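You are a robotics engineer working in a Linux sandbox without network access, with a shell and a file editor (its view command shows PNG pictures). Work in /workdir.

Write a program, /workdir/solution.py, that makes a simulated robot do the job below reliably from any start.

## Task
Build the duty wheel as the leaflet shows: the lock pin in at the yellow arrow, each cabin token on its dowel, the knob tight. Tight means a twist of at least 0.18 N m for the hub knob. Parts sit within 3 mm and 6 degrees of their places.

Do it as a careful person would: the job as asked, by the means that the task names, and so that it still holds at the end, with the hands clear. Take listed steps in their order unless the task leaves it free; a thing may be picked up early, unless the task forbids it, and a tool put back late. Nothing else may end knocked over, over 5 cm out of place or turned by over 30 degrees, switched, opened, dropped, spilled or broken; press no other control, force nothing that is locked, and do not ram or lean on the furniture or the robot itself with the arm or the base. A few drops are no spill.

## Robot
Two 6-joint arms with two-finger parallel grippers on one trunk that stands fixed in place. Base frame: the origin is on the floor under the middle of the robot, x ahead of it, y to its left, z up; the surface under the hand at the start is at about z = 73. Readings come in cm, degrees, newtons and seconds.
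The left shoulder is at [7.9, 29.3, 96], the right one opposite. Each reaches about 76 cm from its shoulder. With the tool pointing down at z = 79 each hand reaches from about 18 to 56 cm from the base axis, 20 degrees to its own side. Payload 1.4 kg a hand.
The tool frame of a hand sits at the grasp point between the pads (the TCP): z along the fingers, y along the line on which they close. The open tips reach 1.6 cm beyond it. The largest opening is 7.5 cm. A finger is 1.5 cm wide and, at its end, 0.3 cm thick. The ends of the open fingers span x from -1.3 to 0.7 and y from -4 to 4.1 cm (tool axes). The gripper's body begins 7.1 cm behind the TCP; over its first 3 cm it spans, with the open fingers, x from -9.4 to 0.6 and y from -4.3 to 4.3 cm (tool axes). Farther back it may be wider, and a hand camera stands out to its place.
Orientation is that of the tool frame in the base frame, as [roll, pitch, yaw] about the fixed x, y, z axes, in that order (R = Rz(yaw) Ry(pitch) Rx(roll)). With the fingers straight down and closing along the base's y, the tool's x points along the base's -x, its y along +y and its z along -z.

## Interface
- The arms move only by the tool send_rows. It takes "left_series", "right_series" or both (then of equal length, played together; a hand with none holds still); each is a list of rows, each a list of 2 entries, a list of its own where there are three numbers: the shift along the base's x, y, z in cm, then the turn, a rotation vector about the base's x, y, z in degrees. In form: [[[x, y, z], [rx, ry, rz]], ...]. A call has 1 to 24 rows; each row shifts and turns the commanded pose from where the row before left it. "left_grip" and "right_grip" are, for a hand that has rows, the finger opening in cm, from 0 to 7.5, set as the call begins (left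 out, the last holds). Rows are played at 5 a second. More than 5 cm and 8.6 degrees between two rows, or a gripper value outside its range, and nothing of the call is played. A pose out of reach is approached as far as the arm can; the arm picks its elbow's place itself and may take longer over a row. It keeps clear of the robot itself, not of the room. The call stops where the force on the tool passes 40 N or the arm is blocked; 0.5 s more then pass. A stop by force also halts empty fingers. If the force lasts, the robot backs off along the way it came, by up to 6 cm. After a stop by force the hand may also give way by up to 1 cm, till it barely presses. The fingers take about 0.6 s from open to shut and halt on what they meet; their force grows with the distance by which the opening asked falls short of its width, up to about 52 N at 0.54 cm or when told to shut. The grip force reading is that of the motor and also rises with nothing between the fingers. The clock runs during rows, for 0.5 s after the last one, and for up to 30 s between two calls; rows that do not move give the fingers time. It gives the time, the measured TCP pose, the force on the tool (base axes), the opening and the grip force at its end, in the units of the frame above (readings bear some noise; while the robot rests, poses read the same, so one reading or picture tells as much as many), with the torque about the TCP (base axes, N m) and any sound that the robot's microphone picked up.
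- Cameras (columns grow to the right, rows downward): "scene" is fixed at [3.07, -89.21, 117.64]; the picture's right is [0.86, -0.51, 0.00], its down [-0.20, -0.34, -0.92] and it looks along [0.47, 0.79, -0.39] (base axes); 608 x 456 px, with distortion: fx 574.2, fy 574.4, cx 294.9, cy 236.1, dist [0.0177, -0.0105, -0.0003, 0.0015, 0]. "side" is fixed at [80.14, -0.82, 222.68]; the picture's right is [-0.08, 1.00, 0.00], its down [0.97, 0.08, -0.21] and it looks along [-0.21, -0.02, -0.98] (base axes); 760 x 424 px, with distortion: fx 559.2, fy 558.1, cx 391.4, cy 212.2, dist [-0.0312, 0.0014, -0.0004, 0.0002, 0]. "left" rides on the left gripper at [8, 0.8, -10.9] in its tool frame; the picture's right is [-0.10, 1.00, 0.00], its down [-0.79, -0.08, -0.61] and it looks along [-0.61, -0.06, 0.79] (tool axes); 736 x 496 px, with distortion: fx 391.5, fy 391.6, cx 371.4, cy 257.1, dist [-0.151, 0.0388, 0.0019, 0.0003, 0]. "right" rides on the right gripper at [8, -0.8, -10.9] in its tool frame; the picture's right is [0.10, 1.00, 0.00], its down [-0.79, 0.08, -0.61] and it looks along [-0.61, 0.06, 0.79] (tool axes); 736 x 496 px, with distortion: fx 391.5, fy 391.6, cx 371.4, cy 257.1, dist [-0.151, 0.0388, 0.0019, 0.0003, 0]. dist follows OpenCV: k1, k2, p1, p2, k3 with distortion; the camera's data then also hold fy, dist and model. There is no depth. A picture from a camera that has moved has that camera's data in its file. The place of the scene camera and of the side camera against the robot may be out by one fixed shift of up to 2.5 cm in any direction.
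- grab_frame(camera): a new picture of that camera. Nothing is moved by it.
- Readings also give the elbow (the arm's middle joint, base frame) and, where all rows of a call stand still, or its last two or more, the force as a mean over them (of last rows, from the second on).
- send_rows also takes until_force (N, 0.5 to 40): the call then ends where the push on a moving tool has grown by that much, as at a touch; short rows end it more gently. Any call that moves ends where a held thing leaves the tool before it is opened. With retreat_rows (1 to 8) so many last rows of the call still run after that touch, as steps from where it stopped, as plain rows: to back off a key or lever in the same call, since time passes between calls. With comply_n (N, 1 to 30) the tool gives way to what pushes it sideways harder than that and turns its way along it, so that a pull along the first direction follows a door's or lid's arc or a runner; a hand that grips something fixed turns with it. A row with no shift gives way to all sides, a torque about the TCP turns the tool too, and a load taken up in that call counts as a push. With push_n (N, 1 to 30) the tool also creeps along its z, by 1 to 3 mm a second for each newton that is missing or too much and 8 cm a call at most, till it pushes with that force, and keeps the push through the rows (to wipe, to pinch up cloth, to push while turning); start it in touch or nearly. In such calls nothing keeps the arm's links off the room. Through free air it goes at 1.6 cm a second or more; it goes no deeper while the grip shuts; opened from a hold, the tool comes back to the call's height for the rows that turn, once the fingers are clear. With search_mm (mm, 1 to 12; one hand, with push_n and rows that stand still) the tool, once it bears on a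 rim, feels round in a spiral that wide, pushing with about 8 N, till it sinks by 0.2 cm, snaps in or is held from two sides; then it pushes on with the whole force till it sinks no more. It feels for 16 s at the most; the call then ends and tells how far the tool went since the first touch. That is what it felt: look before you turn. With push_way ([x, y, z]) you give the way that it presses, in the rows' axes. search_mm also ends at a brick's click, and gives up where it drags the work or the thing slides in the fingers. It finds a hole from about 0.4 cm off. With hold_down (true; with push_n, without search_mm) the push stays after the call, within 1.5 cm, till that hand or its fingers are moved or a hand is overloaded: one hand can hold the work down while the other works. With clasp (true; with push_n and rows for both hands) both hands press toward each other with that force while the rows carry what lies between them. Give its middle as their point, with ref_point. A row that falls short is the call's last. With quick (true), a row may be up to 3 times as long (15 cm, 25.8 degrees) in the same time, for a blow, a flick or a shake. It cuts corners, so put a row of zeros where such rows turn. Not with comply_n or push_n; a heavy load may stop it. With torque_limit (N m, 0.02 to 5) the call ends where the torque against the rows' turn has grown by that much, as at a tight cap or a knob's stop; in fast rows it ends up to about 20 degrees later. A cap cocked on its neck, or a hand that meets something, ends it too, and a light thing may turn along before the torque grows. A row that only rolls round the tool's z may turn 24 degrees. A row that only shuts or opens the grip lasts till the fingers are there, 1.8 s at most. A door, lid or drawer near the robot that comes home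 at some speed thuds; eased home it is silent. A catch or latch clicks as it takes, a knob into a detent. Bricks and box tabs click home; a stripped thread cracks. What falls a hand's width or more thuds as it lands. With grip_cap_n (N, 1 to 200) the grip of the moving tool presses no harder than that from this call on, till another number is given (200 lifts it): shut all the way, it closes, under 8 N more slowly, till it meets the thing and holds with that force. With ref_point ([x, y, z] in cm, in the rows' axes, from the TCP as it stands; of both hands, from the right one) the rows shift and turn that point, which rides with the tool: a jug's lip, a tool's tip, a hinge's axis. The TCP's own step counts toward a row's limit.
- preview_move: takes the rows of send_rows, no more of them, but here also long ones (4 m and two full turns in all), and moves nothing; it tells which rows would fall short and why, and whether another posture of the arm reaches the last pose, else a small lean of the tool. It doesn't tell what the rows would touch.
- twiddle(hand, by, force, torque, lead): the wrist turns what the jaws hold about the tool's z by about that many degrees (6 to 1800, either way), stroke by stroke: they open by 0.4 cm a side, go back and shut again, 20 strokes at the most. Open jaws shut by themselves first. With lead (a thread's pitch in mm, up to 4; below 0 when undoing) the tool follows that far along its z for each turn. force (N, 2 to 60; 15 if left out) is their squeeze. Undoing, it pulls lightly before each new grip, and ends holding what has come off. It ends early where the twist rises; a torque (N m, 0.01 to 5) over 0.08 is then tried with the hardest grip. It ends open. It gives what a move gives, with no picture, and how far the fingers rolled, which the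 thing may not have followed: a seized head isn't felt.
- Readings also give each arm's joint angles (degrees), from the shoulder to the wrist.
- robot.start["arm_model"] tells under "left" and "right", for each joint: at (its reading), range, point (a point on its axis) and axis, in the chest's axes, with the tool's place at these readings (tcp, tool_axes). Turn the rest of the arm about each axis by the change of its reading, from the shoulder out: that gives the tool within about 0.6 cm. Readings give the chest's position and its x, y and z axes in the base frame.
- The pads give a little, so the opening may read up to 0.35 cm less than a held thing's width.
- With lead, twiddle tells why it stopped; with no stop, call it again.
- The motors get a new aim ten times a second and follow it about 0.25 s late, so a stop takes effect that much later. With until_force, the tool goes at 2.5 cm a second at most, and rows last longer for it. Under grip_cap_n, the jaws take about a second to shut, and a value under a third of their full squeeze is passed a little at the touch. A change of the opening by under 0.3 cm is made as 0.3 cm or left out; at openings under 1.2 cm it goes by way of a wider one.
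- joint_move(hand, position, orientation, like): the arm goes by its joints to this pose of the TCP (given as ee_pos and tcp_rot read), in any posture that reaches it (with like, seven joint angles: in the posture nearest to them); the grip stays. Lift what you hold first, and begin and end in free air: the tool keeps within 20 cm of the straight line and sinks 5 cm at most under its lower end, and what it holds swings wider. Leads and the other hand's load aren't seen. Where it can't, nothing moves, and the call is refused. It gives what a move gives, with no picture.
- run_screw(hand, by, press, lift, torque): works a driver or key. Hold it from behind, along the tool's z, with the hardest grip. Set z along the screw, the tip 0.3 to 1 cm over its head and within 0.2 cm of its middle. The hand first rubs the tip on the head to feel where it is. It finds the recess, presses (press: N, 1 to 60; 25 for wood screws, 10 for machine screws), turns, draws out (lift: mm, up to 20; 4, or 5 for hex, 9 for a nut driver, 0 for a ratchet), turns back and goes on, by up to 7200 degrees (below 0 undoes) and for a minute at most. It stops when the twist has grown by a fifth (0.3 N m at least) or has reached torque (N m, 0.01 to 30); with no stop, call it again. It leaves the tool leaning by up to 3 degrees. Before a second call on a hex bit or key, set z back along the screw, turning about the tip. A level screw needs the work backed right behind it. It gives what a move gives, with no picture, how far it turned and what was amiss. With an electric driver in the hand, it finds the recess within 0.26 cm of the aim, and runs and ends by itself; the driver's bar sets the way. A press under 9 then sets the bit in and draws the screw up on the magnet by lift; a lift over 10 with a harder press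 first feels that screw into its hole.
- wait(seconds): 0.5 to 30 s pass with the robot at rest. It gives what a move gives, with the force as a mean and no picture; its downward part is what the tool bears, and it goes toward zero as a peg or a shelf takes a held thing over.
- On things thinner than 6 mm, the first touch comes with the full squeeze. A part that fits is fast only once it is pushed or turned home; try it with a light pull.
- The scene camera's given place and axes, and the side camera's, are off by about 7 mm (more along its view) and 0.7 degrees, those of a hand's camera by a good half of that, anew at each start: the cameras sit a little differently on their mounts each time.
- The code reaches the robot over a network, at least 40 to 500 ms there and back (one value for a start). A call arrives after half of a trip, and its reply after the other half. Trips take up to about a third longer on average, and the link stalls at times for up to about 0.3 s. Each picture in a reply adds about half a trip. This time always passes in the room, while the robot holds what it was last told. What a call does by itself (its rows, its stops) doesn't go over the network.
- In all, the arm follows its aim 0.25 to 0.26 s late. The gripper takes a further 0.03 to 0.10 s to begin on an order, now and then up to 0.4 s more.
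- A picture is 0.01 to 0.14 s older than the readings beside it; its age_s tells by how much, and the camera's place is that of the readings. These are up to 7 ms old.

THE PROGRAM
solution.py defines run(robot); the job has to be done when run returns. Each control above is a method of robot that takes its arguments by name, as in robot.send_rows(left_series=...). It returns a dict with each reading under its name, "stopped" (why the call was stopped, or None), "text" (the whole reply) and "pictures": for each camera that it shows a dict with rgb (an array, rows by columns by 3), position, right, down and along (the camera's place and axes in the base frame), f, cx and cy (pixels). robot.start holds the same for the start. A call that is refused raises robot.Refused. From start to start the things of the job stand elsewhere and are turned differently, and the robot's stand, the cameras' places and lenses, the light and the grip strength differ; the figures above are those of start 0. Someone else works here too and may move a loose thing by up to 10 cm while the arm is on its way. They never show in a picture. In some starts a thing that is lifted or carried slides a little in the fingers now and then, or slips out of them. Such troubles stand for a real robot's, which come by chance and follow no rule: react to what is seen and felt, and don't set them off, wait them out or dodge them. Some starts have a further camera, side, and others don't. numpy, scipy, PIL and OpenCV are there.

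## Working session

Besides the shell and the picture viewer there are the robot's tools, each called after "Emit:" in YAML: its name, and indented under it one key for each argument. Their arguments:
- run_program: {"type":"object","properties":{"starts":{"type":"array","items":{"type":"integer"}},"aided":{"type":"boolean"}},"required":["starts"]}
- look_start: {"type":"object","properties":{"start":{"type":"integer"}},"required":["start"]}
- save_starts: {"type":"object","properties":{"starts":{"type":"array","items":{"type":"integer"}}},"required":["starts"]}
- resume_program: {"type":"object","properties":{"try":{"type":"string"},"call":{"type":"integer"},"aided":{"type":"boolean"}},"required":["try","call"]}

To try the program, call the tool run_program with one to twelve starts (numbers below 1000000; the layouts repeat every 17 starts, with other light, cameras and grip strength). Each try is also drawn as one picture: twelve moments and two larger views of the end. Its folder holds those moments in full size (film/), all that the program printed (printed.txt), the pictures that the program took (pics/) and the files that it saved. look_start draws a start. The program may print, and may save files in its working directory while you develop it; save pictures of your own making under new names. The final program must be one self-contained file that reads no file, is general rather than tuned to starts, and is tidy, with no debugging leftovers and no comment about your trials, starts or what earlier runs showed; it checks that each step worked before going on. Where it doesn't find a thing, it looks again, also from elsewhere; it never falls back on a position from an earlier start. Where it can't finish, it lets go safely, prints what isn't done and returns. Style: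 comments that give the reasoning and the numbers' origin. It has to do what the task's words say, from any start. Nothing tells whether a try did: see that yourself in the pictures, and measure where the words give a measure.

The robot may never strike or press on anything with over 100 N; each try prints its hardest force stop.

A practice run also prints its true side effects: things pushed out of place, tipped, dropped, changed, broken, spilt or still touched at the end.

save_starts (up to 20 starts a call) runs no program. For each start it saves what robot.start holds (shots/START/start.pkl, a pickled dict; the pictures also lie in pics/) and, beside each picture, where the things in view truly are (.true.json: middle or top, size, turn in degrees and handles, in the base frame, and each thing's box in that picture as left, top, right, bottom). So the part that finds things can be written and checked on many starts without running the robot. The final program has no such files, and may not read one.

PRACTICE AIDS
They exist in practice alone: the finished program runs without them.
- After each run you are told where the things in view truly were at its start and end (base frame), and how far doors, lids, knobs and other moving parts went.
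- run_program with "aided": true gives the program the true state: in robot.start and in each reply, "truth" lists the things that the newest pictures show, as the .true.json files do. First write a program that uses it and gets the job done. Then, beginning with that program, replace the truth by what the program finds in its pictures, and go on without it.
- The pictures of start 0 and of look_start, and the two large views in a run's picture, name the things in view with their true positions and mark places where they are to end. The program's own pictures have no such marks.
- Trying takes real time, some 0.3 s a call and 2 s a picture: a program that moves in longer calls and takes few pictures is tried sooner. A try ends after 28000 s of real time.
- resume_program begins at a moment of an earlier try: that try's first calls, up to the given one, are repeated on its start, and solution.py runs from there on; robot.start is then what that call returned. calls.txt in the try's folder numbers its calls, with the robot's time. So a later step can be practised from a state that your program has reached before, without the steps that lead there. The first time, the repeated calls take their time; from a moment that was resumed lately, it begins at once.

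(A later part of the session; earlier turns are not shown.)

```bash
cd /workdir; ls -R runs/002_start0 | head -60; cat runs/002_start0/calls.txt | cut -c1-200; head -c 1500 runs/002_start0/printed.txt; grep -n "right_ee_pos\|right_tcp\|^--\|^t:\|short" runs/002_start0/printed.txt | cut -c1-120
```

```text
runs/002_start0:
calls.txt
film
film.png
pics
printed.txt
solution.py

runs/002_start0/film:
00_0s.png
01_0s.png
02_0s.png
03_6s.png
04_6s.png
05_6s.png
06_6s.png
07_6s.png
08_6s.png
09_11s.png
10_11s.png
11_11s.png

runs/002_start0/pics:
000_left.json
000_left.png
000_right.json
000_right.png
000_scene.json
000_scene.png
000_side.json
000_side.png
002_right.json
002_right.png
004_right.json
004_right.png
007_right.json
007_right.png
009_right.json
009_right.png
1 2.4 s send_rows
2 2.6 s grab_frame
3 4.5 s send_rows
4 4.7 s grab_frame
5 6.4 s send_rows
6 6.6 s grab_frame
7 8.6 s send_rows
8 8.7 s grab_frame
9 10.4 s wait
10 10.6 s preview_move
/workdir/runs/002_start0 ['.link', 'solution.py', 'printed.txt', 'pics'] True 3.13.15 (main, Aug  5 2026, 12:25:43) [GCC 15.3.0] 2
['stopped', 'text', 't', 'left_ee_pos', 'left_tcp_rot', 'left_ft_force', 'left_wrist_torque', 'left_grip_width', 'left_grasp_force', 'left_joint angles', 'left_elbow', 'right_ee_pos', 'right_tcp_rot', 'right_ft_force', 'right_wrist_torque', 'right_grip_width', 'right_grasp_force', 'right_joint angles', 'right_elbow', 'chest position', 'chest axes', 'truth', 'pictures', 'arm_model'] ['Refused', 'start']
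--go right [55, -15, 105] 1.7827391624450684 [] ['stopped', 'text', 't', 'left_ee_pos', 'left_tcp_rot', 'left_ft_force', 'left_wrist_torque', 'left_grip_width', 'left_grasp_force', 'left_joint angles', 'left_elbow', 'right_ee_pos', 'right_tcp_rot', 'right_ft_force', 'right_wrist_torque', 'right_grip_width', 'right_grasp_force', 'right_joint angles', 'right_elbow', "right joints allow a turn about the tool's z of", 'chest position', 'chest axes', 'truth', 'pictures']
t: 2.4
left_ee_pos: [35.91, 17.38, 94.88]
left_tcp_rot: [179.5, 1.5, 179.5]
left_ft_force: [0.2, 0.9, 0.4]
left_wrist_torque: [-0.05, -0.02, -0.02]
left_grip_width: 7.5
left_grasp_force: 0.1
left_joint angles: [20.7, 19.7, 0.0, 88.2, 70.9, 91.0, 20.2]
left_elbow: [16.2, 26.08, 120.9]
right_ee_pos: [54.59, -14.87, 104.65]
right_tcp_rot: [178.6, 57.7, -166.8]
right_ft_force: [1.8, 0.3, 0.7]
right_wrist_torque: [0.03, 0.11, -0.01]
right_grip_width: 7.5
right_grasp_force: 0.1
right_joint ang2:['stopped', 'text', 't', 'left_ee_pos', 'left_tcp_rot', 'left_ft_force', 'left_wrist_torque', 'left_grip_width', 'left
3:--go right [55, -15, 105] 1.7827391624450684 [] ['stopped', 'text', 't', 'left_ee_pos', 'left_tcp_rot', 'left_ft_force
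4:t: 2.4
13:right_ee_pos: [54.59, -14.87, 104.65]
14:right_tcp_rot: [178.6, 57.7, -166.8]
24:--snap 1.5206127166748047 ['stopped', 'text', 'taken', 'truth', 'pictures'] taken
25:--go right [72, -16, 103] 1.5107648372650146 [] ['stopped', 'text', 't', 'left_ee_pos', 'left_tcp_rot', 'left_ft_forc
26:t: 4.5
35:right_ee_pos: [71.77, -16.2, 103.53]
36:right_tcp_rot: [-178.1, 71.3, -164.1]
46:--snap 1.2947936058044434 ['stopped', 'text', 'taken', 'truth', 'pictures'] taken
47:--go right [72, -4, 103] 1.3607828617095947 [] ['stopped', 'text', 't', 'left_ee_pos', 'left_tcp_rot', 'left_ft_force
48:t: 6.4
57:right_ee_pos: [72.66, -4.27, 104.96]
58:right_tcp_rot: [-178.4, 74.1, -160.4]
65:right hand out of reach, approached as far as the arm can: row 5 (row 5: the arm is stretched; short by 0.8 cm and 0.
69:--snap 1.663877248764038 ['stopped', 'text', 'taken', 'truth', 'pictures'] taken
70:--go right [68, -16, 95] 1.2745444774627686 [] ['stopped', 'text', 't', 'left_ee_pos', 'left_tcp_rot', 'left_ft_force
71:t: 8.6
80:right_ee_pos: [68.42, -16.51, 90.92]
81:right_tcp_rot: [-178.9, 51.0, -167.4]
91:--snap 1.232625961303711 ['stopped', 'text', 'taken', 'truth', 'pictures'] taken
92:t: 10.4
102:right_ee_pos: [68.38, -16.48, 91.12]
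103:right_tcp_rot: [-179.0, 51.2, -167.2]
113:right hand would fall short: row 1 (row 1: the arm is stretched; short by 15.8 cm and 0.0 degrees; no clear posture 
```

```bash
cd /workdir; python3 -c "
import cv2,numpy as np
ims=[cv2.imread(f'runs/002_start0/pics/00{i}_right.png')[::-1,::-1] for i in (2,4,7,9)]
cv2.imwrite('w/a.png',np.vstack([np.hstack(ims[:2]),np.hstack(ims[2:])]))"
```

```text
(no output)
```

View /workdir/w/a.png

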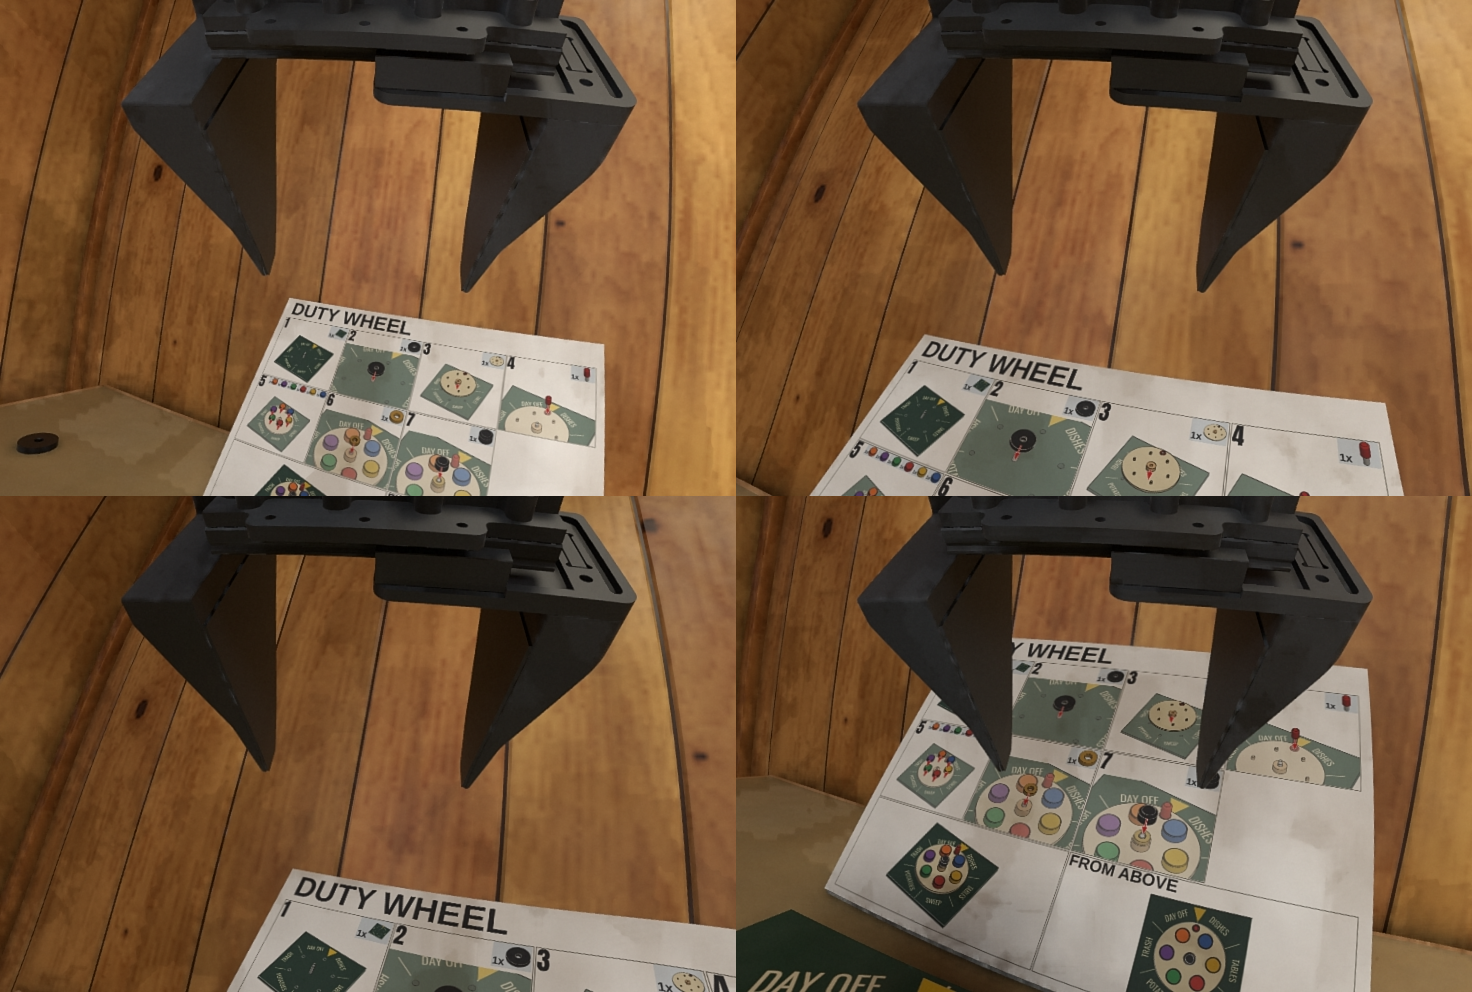

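```bash
cd /workdir; python3 -c "
import cv2,numpy as np
c={0:(455,228),1:(471,227),2:(467,216),3:(470,237),4:(512,220),5:(437,218),6:(438,201),7:(502,232),8:(446,246),9:(451,223),10:(500,252),11:(453,222),12:(476,255),13:(408,198),14:(466,250),15:(433,208),16:(484,181)}
ims=[]
for s,(x,y) in c.items():
    im=cv2.imread(f'shots/{s}/pics/000_scene.png'); ims.append(cv2.resize(im[y-24:y+24,x-20:x+20],None,fx=5,fy=5,interpolation=cv2.INTER_CUBIC))
ims.append(ims[0])
cv2.imwrite('w/a.png',np.vstack([np.hstack(ims[i*6:i*6+6]) for i in range(3)]))"
cat > w/dev.py <<'E'
import numpy as np, os, time, sys, pickle, json
from scipy.spatial.transform import Rotation as Rot
np.set_printoptions(precision=2,suppress=True,linewidth=170)
def RR(yaw,pitch,roll=0):
    return Rot.from_euler('ZYX',[yaw,-pitch,roll],degrees=True).as_matrix()@np.diag([-1.,1,-1])
class D:
    def __init__(s,robot):
        s.r=robot; s.st=dict(robot.start); s.log=[]; s.cmd={h:s.pose(h) for h in ('left','right')}; s.T={}; s.upd(robot.start)
    def upd(s,r):
        s.st.update(r)
        for t in r.get('truth') or []: s.T[t['name']]=t
    def pose(s,h): return np.array(s.st[h+'_ee_pos']),Rot.from_euler('xyz',s.st[h+'_tcp_rot'],degrees=True).as_matrix()
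    def go(s,h,p,R=None,grip=None,step=3,quiet=False,hold=0,**k):
        p0,R0=s.cmd[h]; R=R0 if R is None else R
        d=np.array(p,float)-p0; w=Rot.from_matrix(R@R0.T).as_rotvec(degrees=True)
        n=int(max(np.linalg.norm(d)/step,np.linalg.norm(w)/7))+1
        if grip is not None: k[h+'_grip']=grip
        r=s.r.send_rows(**{h+'_series':[[list(d/n),list(w/n)]]*n+[[[0,0,0],[0,0,0]]]*hold},**k); s.upd(r)
        s.cmd[h]=(np.array(p,float),R)
        if not quiet: s.show(h,r)
        return r
    def show(s,h,r):
        p,R=s.cmd[h]; pm,Rm=s.pose(h)
        extra=[l for l in r['text'].split('\n') if not l.startswith(('left_','right_','chest','t:')) and 'joints allow' not in l]
        print(h[0],'t',r.get('t'),'cmd',p,'err',pm-p,Rot.from_matrix(Rm@R.T).as_rotvec(degrees=True),'F',r[h+'_ft_force'],'T',r[h+'_wrist_torque'],'g',r[h+'_grip_width'],r[h+'_grasp_force'],r['stopped'] or '',*extra)
    def snap(s,c,tag=''):
        r=s.r.grab_frame(camera=c); s.upd(r)
        s.log.append(dict(cam=c,tag=tag,pic=r['pictures'][c],truth=dict(s.T),st={k:v for k,v in s.st.items() if k not in('pictures','truth','text')},cmd=dict(s.cmd)))
        return r['pictures'][c]
    def save(s): pickle.dump(s.log,open('log.pkl','wb'))
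E
cat > solution.py <<'E'
import sys; sys.path.insert(0,'/workdir/w')
from dev import *
def run(robot):
    d=D(robot); print(robot.start['truth'][:2])
    d.go('right',[50,-40,85],RR(-10,5)); d.snap('right','disc')
    d.go('right',[48,-40,80],RR(-10,15)); d.snap('right','disc')
    d.go('right',[60,-38,80],RR(-10,30)); d.snap('right','pin')
    d.go('right',[55,-20,90],RR(20,20))
    d.go('right',[57,-9,84],RR(20,20)); d.snap('right','stud')
    d.go('right',[56,-9,80.5],RR(20,30)); d.snap('right','stud')
    d.go('right',[45,-25,92],RR(20,10))
    d.go('left',[58,30,78],RR(0,20)); d.snap('left','knob')
    d.go('left',[58,13,78],RR(-15,20)); d.snap('left','collar')
    d.go('left',[70,37,79],RR(5,45)); d.snap('left','spacer')
    d.go('left',[42,24,78],RR(0,0)); d.snap('left','tok')
    d.go('left',[42,24,78],RR(0,0),grip=0,hold=3); d.snap('left','closed')
    d.snap('scene')
    d.save()
E
```

```text
(no output)
```

View /workdir/w/a.png

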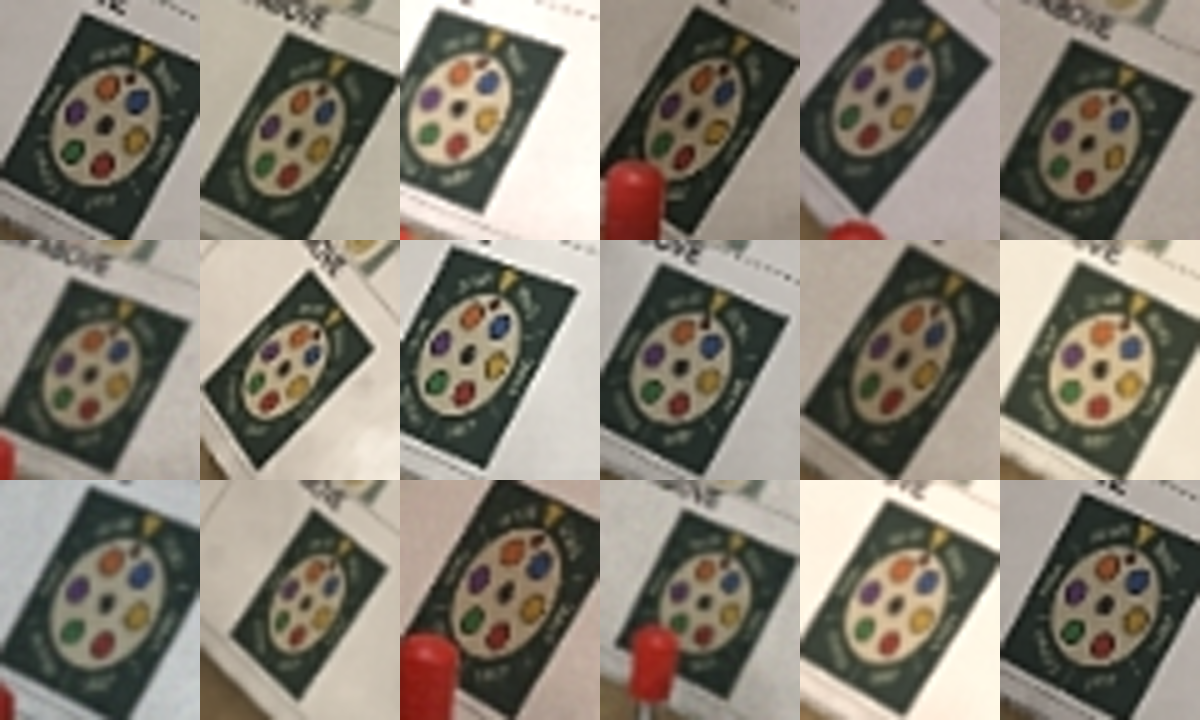

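Emit:
run_program:
  starts: [0]
  aided: true

```text
start 0: the program ran to its end; ended at 27 s after 23 calls; force stops 0; side effects: none; picture: runs/003_start0/film.png
truly, at the start (base frame, cm): duty board middle [58.4, -7.9, 76.2], turned -89.0 degrees; spacer ring middle [76.3, 38.5, 73.4], turned 67.0 degrees; brass collar middle [60.7, 11.9, 73.4], turned -41.0 degrees; dowel disc middle [48.6, -40.0, 74.2], turned 155.0 degrees; lock pin middle [65.2, -39.7, 75.7], turned -122.0 degrees; blue cabin token middle [42.1, 24.1, 73.7], turned -107.0 degrees; yellow cabin token middle [51.4, 14.2, 73.7], turned 142.0 degrees; red cabin token middle [32.9, 30.6, 73.7], turned -29.0 degrees; green cabin token middle [32.8, 10.3, 73.7], turned 84.0 degrees; purple cabin token middle [47.4, 34.0, 73.7], turned 19.0 degrees; orange cabin token middle [42.3, 14.8, 73.7], turned -143.0 degrees; hub knob middle [58.6, 30.4, 74.1], turned -72.0 degrees; pin holder middle [67.5, -28.0, 74.6], turned -90.0 degrees
truly, at the end (base frame, cm): duty board middle [58.4, -7.9, 76.2], turned -89.0 degrees; spacer ring middle [76.3, 38.5, 73.4], turned 67.0 degrees; brass collar middle [60.7, 11.9, 73.4], turned -41.0 degrees; dowel disc middle [48.6, -40.0, 74.2], turned 155.0 degrees; lock pin middle [65.2, -39.7, 75.7], turned -122.0 degrees; blue cabin token middle [42.1, 24.1, 73.7], turned -107.0 degrees; yellow cabin token middle [51.4, 14.2, 73.7], turned 142.0 degrees; red cabin token middle [32.9, 30.6, 73.7], turned -29.0 degrees; green cabin token middle [32.8, 10.3, 73.7], turned 84.0 degrees; purple cabin token middle [47.4, 34.0, 73.7], turned 19.0 degrees; orange cabin token middle [42.3, 14.8, 73.7], turned -143.0 degrees; hub knob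 middle [58.6, 30.4, 74.1], turned -72.0 degrees; pin holder middle [67.5, -28.0, 74.6], turned -90.0 degrees; leaflet middle [86.8, -11.3, 86.3], turned -92.0 degrees
[{'name': 'duty board', 'centre': [58.4, -7.9, 76.2], 'size': [30.0, 30.0, 6.4], 'yaw': -89.0, 'tilt': 0, 'foot_top_z': [73.0, 79.5]}, {'name': 'spacer ring', 'centre': [76.3, 38.5, 73.4], 'size': [5.0, 5.0, 0.9], 'yaw': 67.0, 'tilt': 0, 'foot_top_z': [73.0, 73.9]}]
r t 2.6 cmd [ 50. -40.  85.] err [-0.11  0.28  0.56] [-0.14 -0.79 -0.7 ] F [-4.7, 0.2, -1.5] T [0.08, 0.02, -0.03] g 7.5 0.1 
r t 3.9 cmd [ 48. -40.  80.] err [-2.08  0.65 -1.51] [ 1.16  6.4  -0.5 ] F [3.7, -0.7, -1.4] T [-0.01, 0.04, -0.05] g 7.5 0.1 
r t 5.8 cmd [ 60. -38.  80.] err [-0.83  0.32  0.74] [0.66 0.8  1.2 ] F [-4.7, 0.3, 0.4] T [-0.01, 0.05, 0.04] g 7.5 0.0 
r t 8.3 cmd [ 55. -20.  90.] err [ 0.29 -0.32 -1.91] [-0.68  0.5  -1.37] F [-0.5, 0.0, -1.1] T [-0.04, -0.07, -0.08] g 7.5 0.0 
r t 9.9 cmd [57. -9. 84.] err [0.41 0.44 0.96] [ 1.7  -1.6   1.59] F [-5.3, -2.8, -1.1] T [-0.02, -0.05, 0.01] g 7.5 0.0 
r t 11.2 cmd [56.  -9.  80.5] err [-2.1  -0.96 -2.83] [-2.14  6.78  0.98] F [3.5, 0.5, -0.9] T [-0.01, 0.06, 0.07] g 7.5 0.0 
r t 13.7 cmd [ 45. -25.  92.] err [ 0.9   0.12 -1.1 ] [-0.83 -0.61 -0.98] F [2.4, 0.5, -0.8] T [0.0, -0.04, -0.01] g 7.5 0.1 
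l t 16.6 cmd [58. 30. 78.] err [-0.96  0.02  0.67] [0.75 1.4  0.96] F [-4.4, -0.4, 1.1] T [-0.01, 0.1, 0.05] g 7.5 0.1 
l t 18.9 cmd [58. 13. 78.] err [ 0.5  -0.13  1.22] [-0.71 -1.88 -0.57] F [-5.2, 3.3, 0.3] T [-0.05, -0.03, -0.04] g 7.5 0.0 
l t 21.6 cmd [70. 37. 79.] err [-0.56  0.3   1.1 ] [0.51 0.65 1.26] F [-4.6, -0.2, 1.6] T [-0.02, 0.05, 0.01] g 7.5 0.1 
l t 24.7 cmd [42. 24. 78.] err [ 0.35  0.29 -1.16] [ 0.1 -0.  -0.8] F [3.4, -0.3, -1.9] T [0.02, -0.04, -0.03] g 7.5 0.0 
l t 26.8 cmd [42. 24. 78.] err [ 0.19  0.29 -1.03] [ 0.1  0.3 -0.5] F [2.5, -0.4, -1.1] T [0.0, -0.02, 0.0] g 0.0 38.0
```

```bash
cd /workdir; python3 -c "
import cv2,numpy as np,pickle
L=pickle.load(open('runs/003_start0/log.pkl','rb'))
ims=[l['pic']['rgb'][::-1,::-1,::-1] for l in L[:10]]
cv2.imwrite('w/a.png',np.vstack([np.hstack(ims[1:3]),np.hstack(ims[3:5])]))
cv2.imwrite('w/b.png',np.vstack([np.hstack(ims[5:7]),np.hstack([ims[7],ims[9]])]))"
```

```text
(no output)
```

View /workdir/w/a.png

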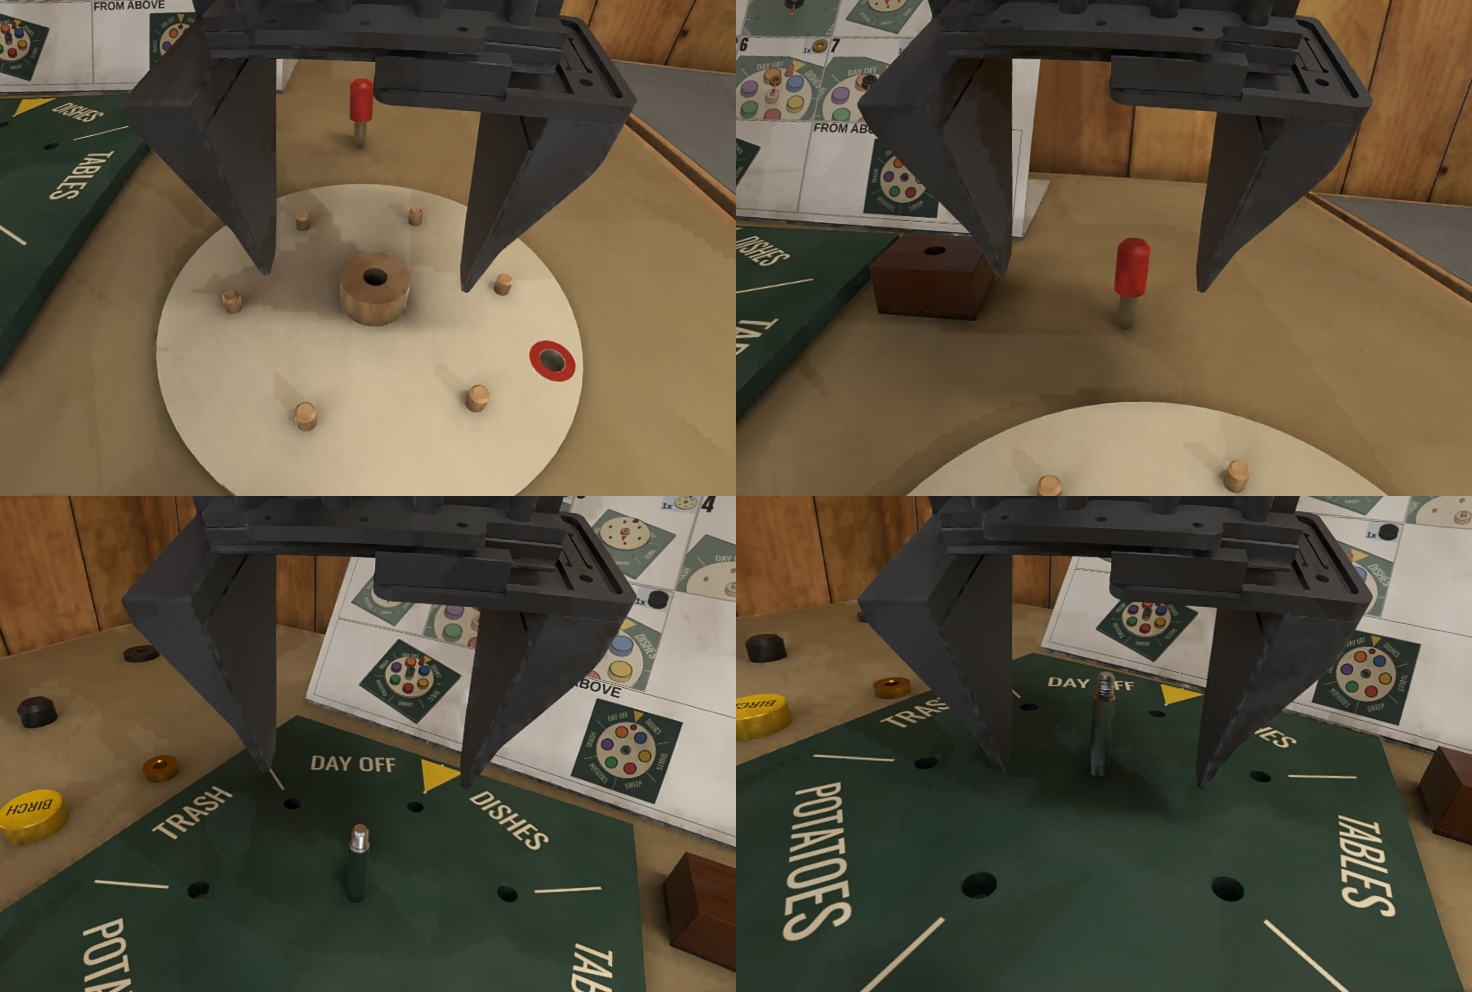

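View /workdir/w/b.png

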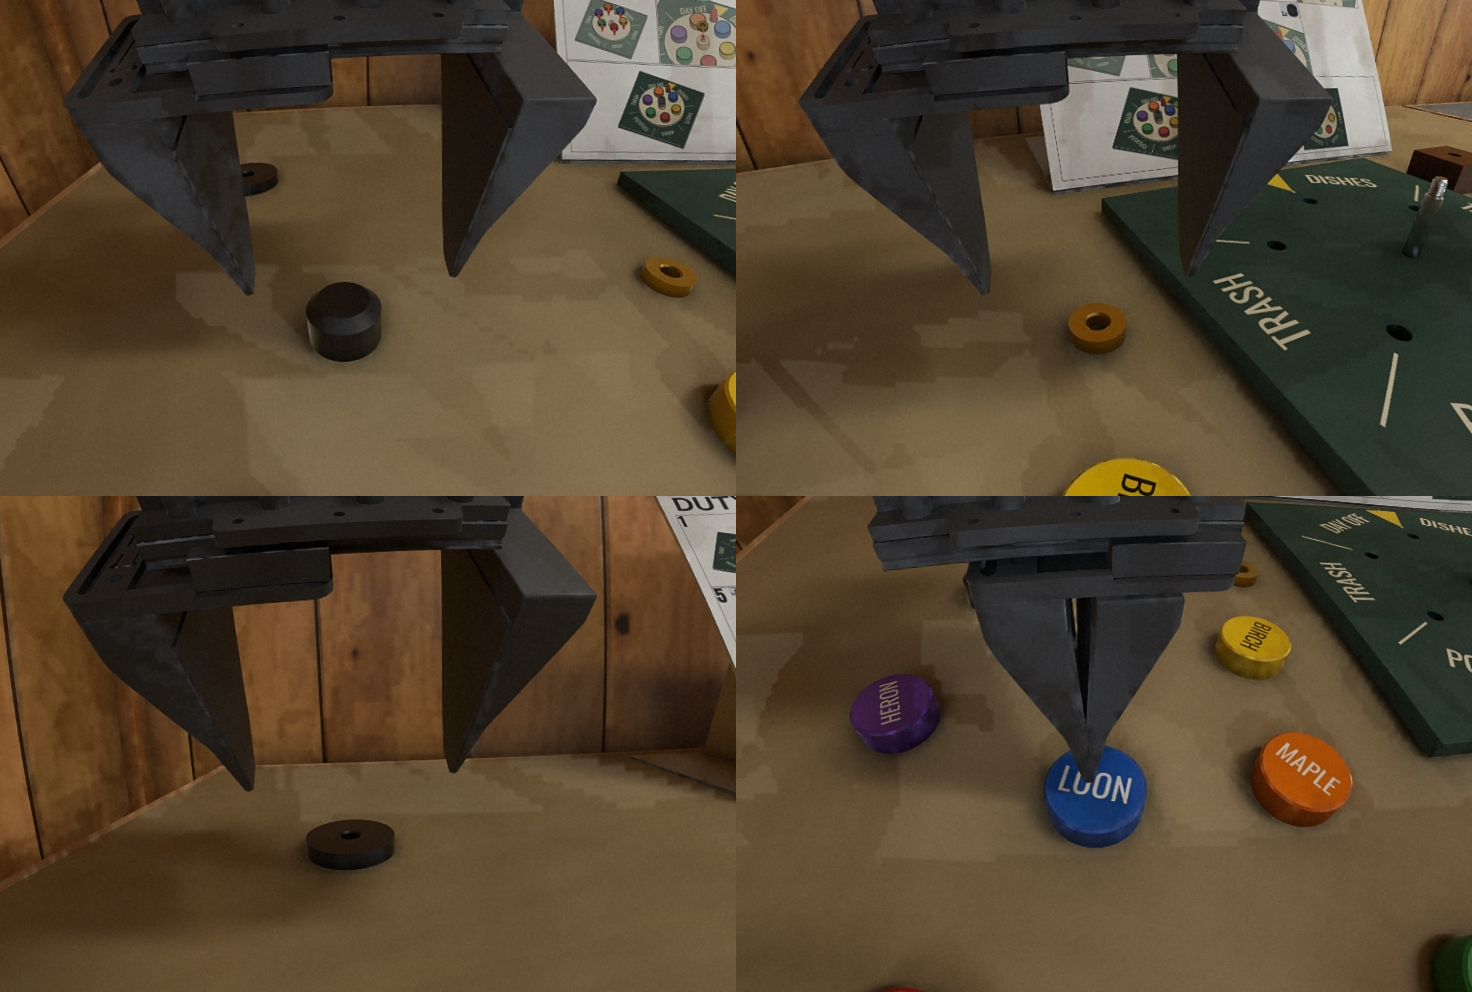

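```bash
cd /workdir; cat >> w/dev.py <<'E'

def Rx(a): c,s=np.cos(np.radians(a)),np.sin(np.radians(a)); return np.array([[1,0,0],[0,c,-s],[0,s,c]])
def Ry(a): c,s=np.cos(np.radians(a)),np.sin(np.radians(a)); return np.array([[c,0,s],[0,1,0],[-s,0,c]])
def Rz(a): c,s=np.cos(np.radians(a)),np.sin(np.radians(a)); return np.array([[c,-s,0],[s,c,0],[0,0,1]])
FLIP=np.diag([-1.,1,-1]); BASE={'left':np.array([6,30,96.]),'right':np.array([6,-30,96.])}
def fk(h,q):
    a=q[1]+q[2]-90; b=a+q[3]-90
    w=np.array([2,0,0])+Ry(q[1])@[0,0,26.4]+Ry(a)@[24.5,0,6]+Ry(b)@[0,0,-7.4]
    R=Rz(q[0])@Ry(b)@Rx(q[4])@Rz(q[5])@FLIP
    return BASE[h]+Rz(q[0])@w+R@[4.4,0,16.63],R
def ik(h,p,R):
    w=p-R@[4.4,0,16.63]-BASE[h]; q1=np.degrees(np.arctan2(w[1],w[0]))
    b,q5,q6=Rot.from_matrix(Rz(-q1)@R@FLIP).as_euler('YXZ',degrees=True)
    j=Rz(-q1)@w-Ry(b)@[0,0,-7.4]-[2,0,0]; d=np.hypot(j[0],j[2]); l2=np.hypot(24.5,6)
    c=(d*d-26.4**2-l2*l2)/(2*26.4*l2)
    if abs(c)>1: return None
    e=np.arccos(c); q2=np.degrees(np.arctan2(j[0],j[2])-np.arctan2(l2*np.sin(e),26.4+l2*c))
    q3=np.degrees(e+np.arctan2(6,24.5))
    return np.array([q1,q2,q3,b-q2-q3+180,q5,q6])
def jrows(d,h,qs,**k):
    rows=[]; p0,R0=d.cmd[h]
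    for q in qs:
        p,R=fk(h,q); rows.append([list(p-p0),list(Rot.from_matrix(R@R0.T).as_rotvec(degrees=True))]); p0,R0=p,R
    r=d.r.send_rows(**{h+'_series':rows},**k); d.upd(r); d.cmd[h]=(p0,R0); return r
E
cat > solution.py <<'E'
import sys; sys.path.insert(0,'/workdir/w')
from dev import *
def run(robot):
    d=D(robot); out=[]
    h='right'
    print(ik(h,*d.pose(h)), d.st[h+'_joint angles'])
    d.go(h,[52,-20,90],RR(10,20))
    q0=ik(h,*d.cmd[h])
    def step(q,tag,n=1):
        qa=ik(h,*d.cmd[h])
        r=jrows(d,h,[qa+(q-qa)*(i+1)/n for i in range(n)]); qm=ik(h,*d.pose(h))
        print(tag,r['t'],'c',q-q0,'m',qm-q0,'e',q-qm,r[h+'_ft_force'],r[h+'_wrist_torque'],r['stopped'] or '')
        out.append((tag,r['t'],q,qm,r[h+'_ft_force'],r[h+'_wrist_torque'],r[h+'_joint angles']))
    u=np.array([.3,.3,.3,.6,.6,.6])*np.array([1,-1,-1,-1,1,1])
    k=0
    for dk in [1]*12+[-1]*20+[1]*12:
        k+=dk; step(q0+u*k,'ramp')
    for i in range(4): step(q0+u*k,'hold',3)
    pickle.dump(out,open('id.pkl','wb'))
E
```

```text
(no output)
```

Emit:
run_program:
  starts: [0]

```text
start 0: the program ran to its end; ended at 45 s after 49 calls; force stops 0; side effects: none; picture: runs/004_start0/film.png
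truly, at the start (base frame, cm): duty board middle [58.4, -7.9, 76.2], turned -89.0 degrees; spacer ring middle [76.3, 38.5, 73.4], turned 67.0 degrees; brass collar middle [60.7, 11.9, 73.4], turned -41.0 degrees; dowel disc middle [48.6, -40.0, 74.2], turned 155.0 degrees; lock pin middle [65.2, -39.7, 75.7], turned -122.0 degrees; blue cabin token middle [42.1, 24.1, 73.7], turned -107.0 degrees; yellow cabin token middle [51.4, 14.2, 73.7], turned 142.0 degrees; red cabin token middle [32.9, 30.6, 73.7], turned -29.0 degrees; green cabin token middle [32.8, 10.3, 73.7], turned 84.0 degrees; purple cabin token middle [47.4, 34.0, 73.7], turned 19.0 degrees; orange cabin token middle [42.3, 14.8, 73.7], turned -143.0 degrees; hub knob middle [58.6, 30.4, 74.1], turned -72.0 degrees; pin holder middle [67.5, -28.0, 74.6], turned -90.0 degrees
truly, at the end (base frame, cm): duty board middle [58.4, -7.9, 76.2], turned -89.0 degrees; spacer ring middle [76.3, 38.5, 73.4], turned 67.0 degrees; brass collar middle [60.7, 11.9, 73.4], turned -41.0 degrees; dowel disc middle [48.6, -40.0, 74.2], turned 155.0 degrees; lock pin middle [65.2, -39.7, 75.7], turned -122.0 degrees; blue cabin token middle [42.1, 24.1, 73.7], turned -107.0 degrees; yellow cabin token middle [51.4, 14.2, 73.7], turned 142.0 degrees; red cabin token middle [32.9, 30.6, 73.7], turned -29.0 degrees; green cabin token middle [32.8, 10.3, 73.7], turned 84.0 degrees; purple cabin token middle [47.4, 34.0, 73.7], turned 19.0 degrees; orange cabin token middle [42.3, 14.8, 73.7], turned -143.0 degrees; hub knob middle [58.6, 30.4, 74.1], turned -72.0 degrees; pin holder middle [67.5, -28.0, 74.6], turned -90.0 degrees; leaflet middle [86.8, -11.3, 86.3], turned -92.0 degrees
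  -0.8  -0.39] [-1.6, -0.6, 0.1] [0.06, -0.05, 0.02] 
ramp 31.7 c [-1.8  1.8  1.8  3.6 -3.6 -3.6] m [-1.77  0.79  1.7   3.54 -3.31 -3.8 ] e [-0.03  1.01  0.1   0.06 -0.29  0.2 ] [-1.5, -0.6, 0.7] [0.02, 0.01, -0.01] 
ramp 32.5 c [-1.5  1.5  1.5  3.  -3.  -3. ] m [-1.75  0.81  1.62  3.59 -3.19 -3.71] e [ 0.25  0.69 -0.12 -0.59  0.19  0.71] [-0.8, -0.8, -0.5] [0.02, -0.01, -0.01] 
ramp 33.4 c [-1.2  1.2  1.2  2.4 -2.4 -2.4] m [-1.37  0.76  1.65  3.59 -3.09 -3.31] e [ 0.17  0.44 -0.45 -1.19  0.69  0.91] [-2.7, -0.6, -0.6] [-0.04, 0.04, -0.02] 
ramp 34.2 c [-0.9  0.9  0.9  1.8 -1.8 -1.8] m [-1.21  0.74  1.67  3.25 -2.98 -2.78] e [ 0.31  0.16 -0.77 -1.45  1.18  0.98] [-2.5, -1.4, -0.2] [-0.04, 0.06, -0.07] 
ramp 35.2 c [-0.6  0.6  0.6  1.2 -1.2 -1.2] m [-0.86  0.73  1.64  2.32 -2.49 -2.12] e [ 0.26 -0.13 -1.04 -1.12  1.29  0.92] [-0.6, 0.2, -0.6] [-0.04, 0.04, -0.05] 
ramp 36.1 c [-0.3  0.3  0.3  0.6 -0.6 -0.6] m [-0.53  0.72  1.47  2.05 -2.01 -1.38] e [ 0.23 -0.42 -1.17 -1.45  1.41  0.78] [-2.9, 0.0, -1.0] [-0.06, 0.03, -0.02] 
ramp 36.9 c [0. 0. 0. 0. 0. 0.] m [-0.29  0.72  1.15  1.39 -1.11 -0.82] e [ 0.29 -0.72 -1.15 -1.39  1.11  0.82] [-1.1, -0.8, -0.3] [-0.03, 0.07, -0.04] 
ramp 37.8 c [ 0.3 -0.3 -0.3 -0.6  0.6  0.6] m [ 0.12  0.64  0.88  0.81 -0.74 -0.43] e [ 0.18 -0.94 -1.18 -1.41  1.34  1.03] [-1.2, 0.3, -1.8] [-0.02, 0.03, -0.05] 
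ramp 38.6 c [ 0.6 -0.6 -0.6 -1.2  1.2  1.2] m [ 0.31  0.64  0.36  0.01 -0.1   0.45] e [ 0.29 -1.24 -0.96 -1.21  1.3   0.75] [-0.4, 0.1, -1.5] [-0.06, 0.03, -0.06] 
ramp 39.5 c [ 0.9 -0.9 -0.9 -1.8  1.8  1.8] m [ 0.66  0.62  0.29 -0.62  0.46  0.97] e [ 0.24 -1.52 -1.19 -1.18  1.34  0.83] [-0.7, -0.3, -1.0] [-0.1, 0.03, -0.06] 
ramp 40.3 c [ 1.2 -1.2 -1.2 -2.4  2.4  2.4] m [ 0.89  0.63 -0.35 -0.9   1.14  1.52] e [ 0.31 -1.83 -0.85 -1.5   1.26  0.88] [-0.9, 0.3, -1.0] [-0.04, 0.07, -0.03] 
hold 41.6 c [ 1.2 -1.2 -1.2 -2.4  2.4  2.4] m [ 1.    0.51 -0.3  -1.33  1.07  1.6 ] e [ 0.2  -1.71 -0.9  -1.07  1.33  0.8 ] [1.4, 0.6, -0.2] [-0.07, 0.05, -0.04] 
hold 42.8 c [ 1.2 -1.2 -1.2 -2.4  2.4  2.4] m [ 1.02  0.54 -0.39 -1.26  1.1   1.68] e [ 0.18 -1.74 -0.81 -1.14  1.3   0.72] [0.9, 0.6, -0.7] [-0.03, 0.03, -0.07] 
hold 44.1 c [ 1.2 -1.2 -1.2 -2.4  2.4  2.4] m [ 1.02  0.46 -0.29 -1.39  1.1   1.67] e [ 0.18 -1.66 -0.91 -1.01  1.3   0.73] [2.4, 0.1, 0.0] [-0.05, 0.04, -0.06] 
hold 45.3 c [ 1.2 -1.2 -1.2 -2.4  2.4  2.4] m [ 1.02  0.48 -0.35 -1.35  1.1   1.68] e [ 0.18 -1.68 -0.85 -1.05  1.3   0.72] [1.9, 0.9, -0.1] [-0.01, 0.06, -0.11]
```

```bash
cd /workdir; python3 -c "import matplotlib; print(matplotlib.__version__)"; head -1 runs/004_start0/printed.txt; python3 -c "
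import pickle,numpy as np
np.set_printoptions(precision=2,suppress=True,linewidth=170,formatter={'float':lambda x:'%5.2f'%x})
o=pickle.load(open('runs/004_start0/id.pkl','rb'));q0=o[0][2]
for t in o[:34]: print('m',t[3]-q0,'e',t[2]-t[3])
"; which gcc cc; pip list 2>/dev/null | head -30
```

```text
[ 17.48  15.15  94.62  69.58   0.75 -16.88] [17.5, 15.2, 0.0, 94.6, 69.6, 89.2, 16.8]
m [ 0.14 -1.12  1.10  1.48  0.29 -0.93] e [-0.14  1.12 -1.10 -1.48 -0.29  0.93]
m [ 0.36 -1.11  0.78  0.59  0.35 -0.36] e [-0.06  0.81 -1.08 -1.19  0.25  0.96]
m [ 0.40 -1.04  0.46  0.44  0.51  0.35] e [ 0.20  0.44 -1.06 -1.64  0.69  0.85]
m [ 0.66 -0.97 -0.05 -0.11  0.60  0.86] e [ 0.24  0.07 -0.85 -1.69  1.20  0.94]
m [ 0.84 -1.10 -0.40 -0.72  1.31  1.62] e [ 0.36 -0.10 -0.80 -1.68  1.09  0.78]
m [ 1.24 -1.13 -0.38 -1.60  1.70  2.26] e [ 0.26 -0.37 -1.12 -1.40  1.30  0.74]
m [ 1.56 -1.11 -0.65 -1.92  2.25  2.78] e [ 0.24 -0.69 -1.15 -1.68  1.35  0.82]
m [ 1.81 -1.12 -0.76 -2.97  2.91  3.26] e [ 0.29 -0.98 -1.34 -1.23  1.29  0.94]
m [ 2.12 -1.23 -0.89 -3.39  3.55  3.69] e [ 0.28 -1.17 -1.51 -1.41  1.25  1.11]
m [ 2.48 -1.27 -1.55 -4.04  4.05  4.50] e [ 0.22 -1.43 -1.15 -1.36  1.35  0.90]
m [ 2.66 -1.30 -1.61 -4.58  4.78  5.20] e [ 0.34 -1.70 -1.39 -1.42  1.22  0.80]
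m [ 3.12 -1.27 -2.10 -4.98  5.15  5.73] e [ 0.18 -2.03 -1.20 -1.62  1.45  0.87]
m [ 3.04 -1.26 -2.15 -5.13  5.15  5.70] e [-0.04 -1.74 -0.85 -0.87  0.85  0.30]
m [ 2.88 -1.30 -2.07 -5.19  5.03  5.67] e [-0.18 -1.40 -0.63 -0.21  0.37 -0.27]
m [ 2.78 -1.23 -2.17 -5.15  5.03  5.67] e [-0.38 -1.17 -0.23  0.35 -0.23 -0.87]
m [ 2.63 -1.28 -2.08 -5.13  4.90  5.10] e [-0.53 -0.82 -0.02  0.93 -0.70 -0.90]
m [ 2.26 -1.27 -2.02 -4.94  4.62  4.47] e [-0.46 -0.53  0.22  1.34 -1.02 -0.87]
m [ 2.02 -1.27 -1.97 -4.15  4.02  3.66] e [-0.52 -0.23  0.47  1.15 -1.02 -0.66]
m [ 1.69 -1.25 -1.94 -3.83  3.53  3.34] e [-0.49  0.05  0.74  1.43 -1.13 -0.94]
m [ 1.22 -1.17 -2.03 -2.65  3.15  2.88] e [-0.32  0.27  1.13  0.85 -1.35 -1.08]
m [ 1.08 -1.21 -1.16 -2.53  2.36  2.12] e [-0.48  0.61  0.56  1.33 -1.16 -0.92]
m [ 0.82 -1.19 -1.12 -1.81  1.59  1.37] e [-0.52  0.89  0.82  1.21 -0.99 -0.77]
m [ 0.50 -1.10 -1.10 -1.23  0.99  0.93] e [-0.50  1.10  1.10  1.23 -0.99 -0.93]
m [ 0.15 -1.15 -0.37 -0.92  0.60  0.23] e [-0.45  1.45  0.67  1.52 -1.20 -0.83]
m [-0.24 -0.91 -0.42  0.00  0.02 -0.53] e [-0.36  1.51  1.02  1.20 -1.22 -0.67]
m [-0.51 -0.61 -0.26  0.66 -0.42 -0.75] e [-0.39  1.51  1.16  1.14 -1.38 -1.05]
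m [-0.89 -0.26  0.13  1.25 -1.05 -1.55] e [-0.31  1.46  1.07  1.15 -1.35 -0.85]
m [-1.07 -0.09  0.59  1.67 -1.70 -2.16] e [-0.43  1.59  0.91  1.33 -1.30 -0.84]
m [-1.44  0.64  0.63  2.87 -2.49 -2.90] e [-0.36  1.16  1.17  0.73 -1.11 -0.70]
m [-1.73  0.68  1.33  3.18 -2.99 -3.22] e [-0.37  1.42  0.77  1.02 -1.21 -0.98]
m [-1.97  1.05  1.45  3.99 -3.61 -4.08] e [-0.43  1.35  0.95  0.81 -1.19 -0.72]
m [-2.36  1.19  1.79  4.25 -3.91 -4.40] e [-0.34  1.51  0.91  1.15 -1.49 -1.00]
m [-2.26  1.16  1.89  4.30 -4.00 -4.41] e [-0.14  1.24  0.51  0.50 -0.80 -0.39]
m [-2.07  1.09  2.00  4.14 -3.91 -4.40] e [-0.03  1.01  0.10  0.06 -0.29  0.20]Traceback (most recent call last):
  File "<string>", line 1, in <module>
    import matplotlib; print(matplotlib.__version__)
    ^^^^^^^^^^^^^^^^^
ModuleNotFoundError: No module named 'matplotlib'
which: no gcc in (/usr/local/sbin:/usr/local/bin:/usr/sbin:/usr/bin:/sbin:/bin)
which: no cc in (/usr/local/sbin:/usr/local/bin:/usr/sbin:/usr/bin:/sbin:/bin)
```

```bash
cd /workdir; cat >> w/dev.py <<'E'

def jac(h,q):
    p,R=fk(h,q); J=np.zeros((6,6))
    for i in range(6):
        dq=np.array(q,float); dq[i]+=0.01; p2,R2=fk(h,dq)
        J[:3,i]=(p2-p)/0.01; J[3:,i]=Rot.from_matrix(R2@R.T).as_rotvec(degrees=True)/0.01
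    return J
def qread(st,h):
    a=st[h+'_joint angles']; s=1 if h=='right' else -1
    q=np.array([s*a[0],a[1],a[3],a[4],s*(90-a[5]),-s*a[6]])
    p,R=fk(h,q); J=jac(h,q)
    Rm=Rot.from_euler('xyz',st[h+'_tcp_rot'],degrees=True).as_matrix()
    e=np.array(st[h+'_elbow'])-BASE[h]; q2=np.degrees(np.arctan2(np.hypot(e[0],e[1])*np.sign(e[0]*np.cos(np.radians(q[0]))+e[1]*np.sin(np.radians(q[0])))-2,e[2]))
    A=np.vstack([J[:3]/0.01,J[3:]/0.04,np.eye(6)/0.04,np.eye(6)[1:2]/0.03])
    b=np.r_[(st[h+'_ee_pos']-p)/0.01,Rot.from_matrix(Rm@R.T).as_rotvec(degrees=True)/0.04,np.zeros(6),(q2-q[1])/0.03]
    return q+np.linalg.lstsq(A,b,rcond=None)[0]
E
cat > solution.py <<'E'
import sys; sys.path.insert(0,'/workdir/w')
from dev import *
np.set_printoptions(precision=2,suppress=True,linewidth=170,formatter={'float':lambda x:'%5.2f'%x})
def run(robot):
    d=D(robot); out=[]
    h='right'
    for hh in('left','right'): print(ik(hh,*d.pose(hh)), qread(d.st,hh))
    d.go(h,[52,-20,90],RR(10,20))
    q0=ik(h,*d.cmd[h])
    def step(qs,tag):
        r=jrows(d,h,qs); qm=qread(d.st,h); q=qs[-1]
        out.append((tag,r['t'],qs,qm,r[h+'_ft_force'],r[h+'_wrist_torque'],r[h+'_joint angles'],d.pose(h)[0]))
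        return qm
    db=np.array([.35,1.7,1.05,1.35,1.25,.88])
    for i in range(4): step([q0,q0],'hold')
    for s in (1,-1):
        qm=qread(d.st,h)
        for k in range(20):
            step([qm+s*(db*0.8+k*np.array([.03,.05,.05,.08,.08,.08]))],'ramp')
    for n in (1,2):
      for s in (1,-1):
        for a in (1.0,1.2,1.4,1.6,1.8,2.0,2.5):
          for rep in range(2):
            qm=qread(d.st,h)
            step([qm+s*db*a]*n+[qm],f'pulse{n} {s*a}')
    pickle.dump(out,open('id.pkl','wb'))
E
```

```text
(no output)
```

Emit:
run_program:
  starts: [0]

```text
start 0: the program crashed; ended at 51 s after 55 calls; force stops 0; side effects: none; picture: runs/005_start0/film.png
truly, at the start (base frame, cm): duty board middle [58.4, -7.9, 76.2], turned -89.0 degrees; spacer ring middle [76.3, 38.5, 73.4], turned 67.0 degrees; brass collar middle [60.7, 11.9, 73.4], turned -41.0 degrees; dowel disc middle [48.6, -40.0, 74.2], turned 155.0 degrees; lock pin middle [65.2, -39.7, 75.7], turned -122.0 degrees; blue cabin token middle [42.1, 24.1, 73.7], turned -107.0 degrees; yellow cabin token middle [51.4, 14.2, 73.7], turned 142.0 degrees; red cabin token middle [32.9, 30.6, 73.7], turned -29.0 degrees; green cabin token middle [32.8, 10.3, 73.7], turned 84.0 degrees; purple cabin token middle [47.4, 34.0, 73.7], turned 19.0 degrees; orange cabin token middle [42.3, 14.8, 73.7], turned -143.0 degrees; hub knob middle [58.6, 30.4, 74.1], turned -72.0 degrees; pin holder middle [67.5, -28.0, 74.6], turned -90.0 degrees
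truly, at the end (base frame, cm): duty board middle [58.4, -7.9, 76.2], turned -89.0 degrees; spacer ring middle [76.3, 38.5, 73.4], turned 67.0 degrees; brass collar middle [60.7, 11.9, 73.4], turned -41.0 degrees; dowel disc middle [48.6, -40.0, 74.2], turned 155.0 degrees; lock pin middle [65.2, -39.7, 75.7], turned -122.0 degrees; blue cabin token middle [42.1, 24.1, 73.7], turned -107.0 degrees; yellow cabin token middle [51.4, 14.2, 73.7], turned 142.0 degrees; red cabin token middle [32.9, 30.6, 73.7], turned -29.0 degrees; green cabin token middle [32.8, 10.3, 73.7], turned 84.0 degrees; purple cabin token middle [47.4, 34.0, 73.7], turned 19.0 degrees; orange cabin token middle [42.3, 14.8, 73.7], turned -143.0 degrees; hub knob middle [58.6, 30.4, 74.1], turned -72.0 degrees; pin holder middle [67.5, -28.0, 74.6], turned -90.0 degrees; leaflet middle [86.8, -11.3, 86.3], turned -92.0 degrees
[-20.71 19.74 88.20 70.92  0.95 20.21] [-20.72 19.72 88.21 70.91  0.97 20.21]
[17.48 15.15 94.62 69.58  0.75 -16.88] [17.47 15.18 94.60 69.60  0.77 -16.84]
r t 2.1 cmd [52.00 -20.00 90.00] err [-1.09  0.29  0.37] [ 0.79  1.55 -0.34] F [-3.9, -1.2, -1.4] T [0.05, 0.09, -0.01] g 7.5 0.1 
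Traceback (most recent call last):
  File "solution.py", line 25, in run
    step([qm+s*db*a]*n+[qm],f'pulse{n} {s*a}')
    ~~~~^^^^^^^^^^^^^^^^^^^^^^^^^^^^^^^^^^^^^^
  File "solution.py", line 11, in step
    r=jrows(d,h,qs); qm=qread(d.st,h); q=qs[-1]
  File "/workdir/w/dev.py", line 54, in jrows
    r=d.r.send_rows(**{h+'_series':rows},**k); d.upd(r); d.cmd[h]=(p0,R0); return r
Refused: row 1 steps farther than a row can; nothing moved
```

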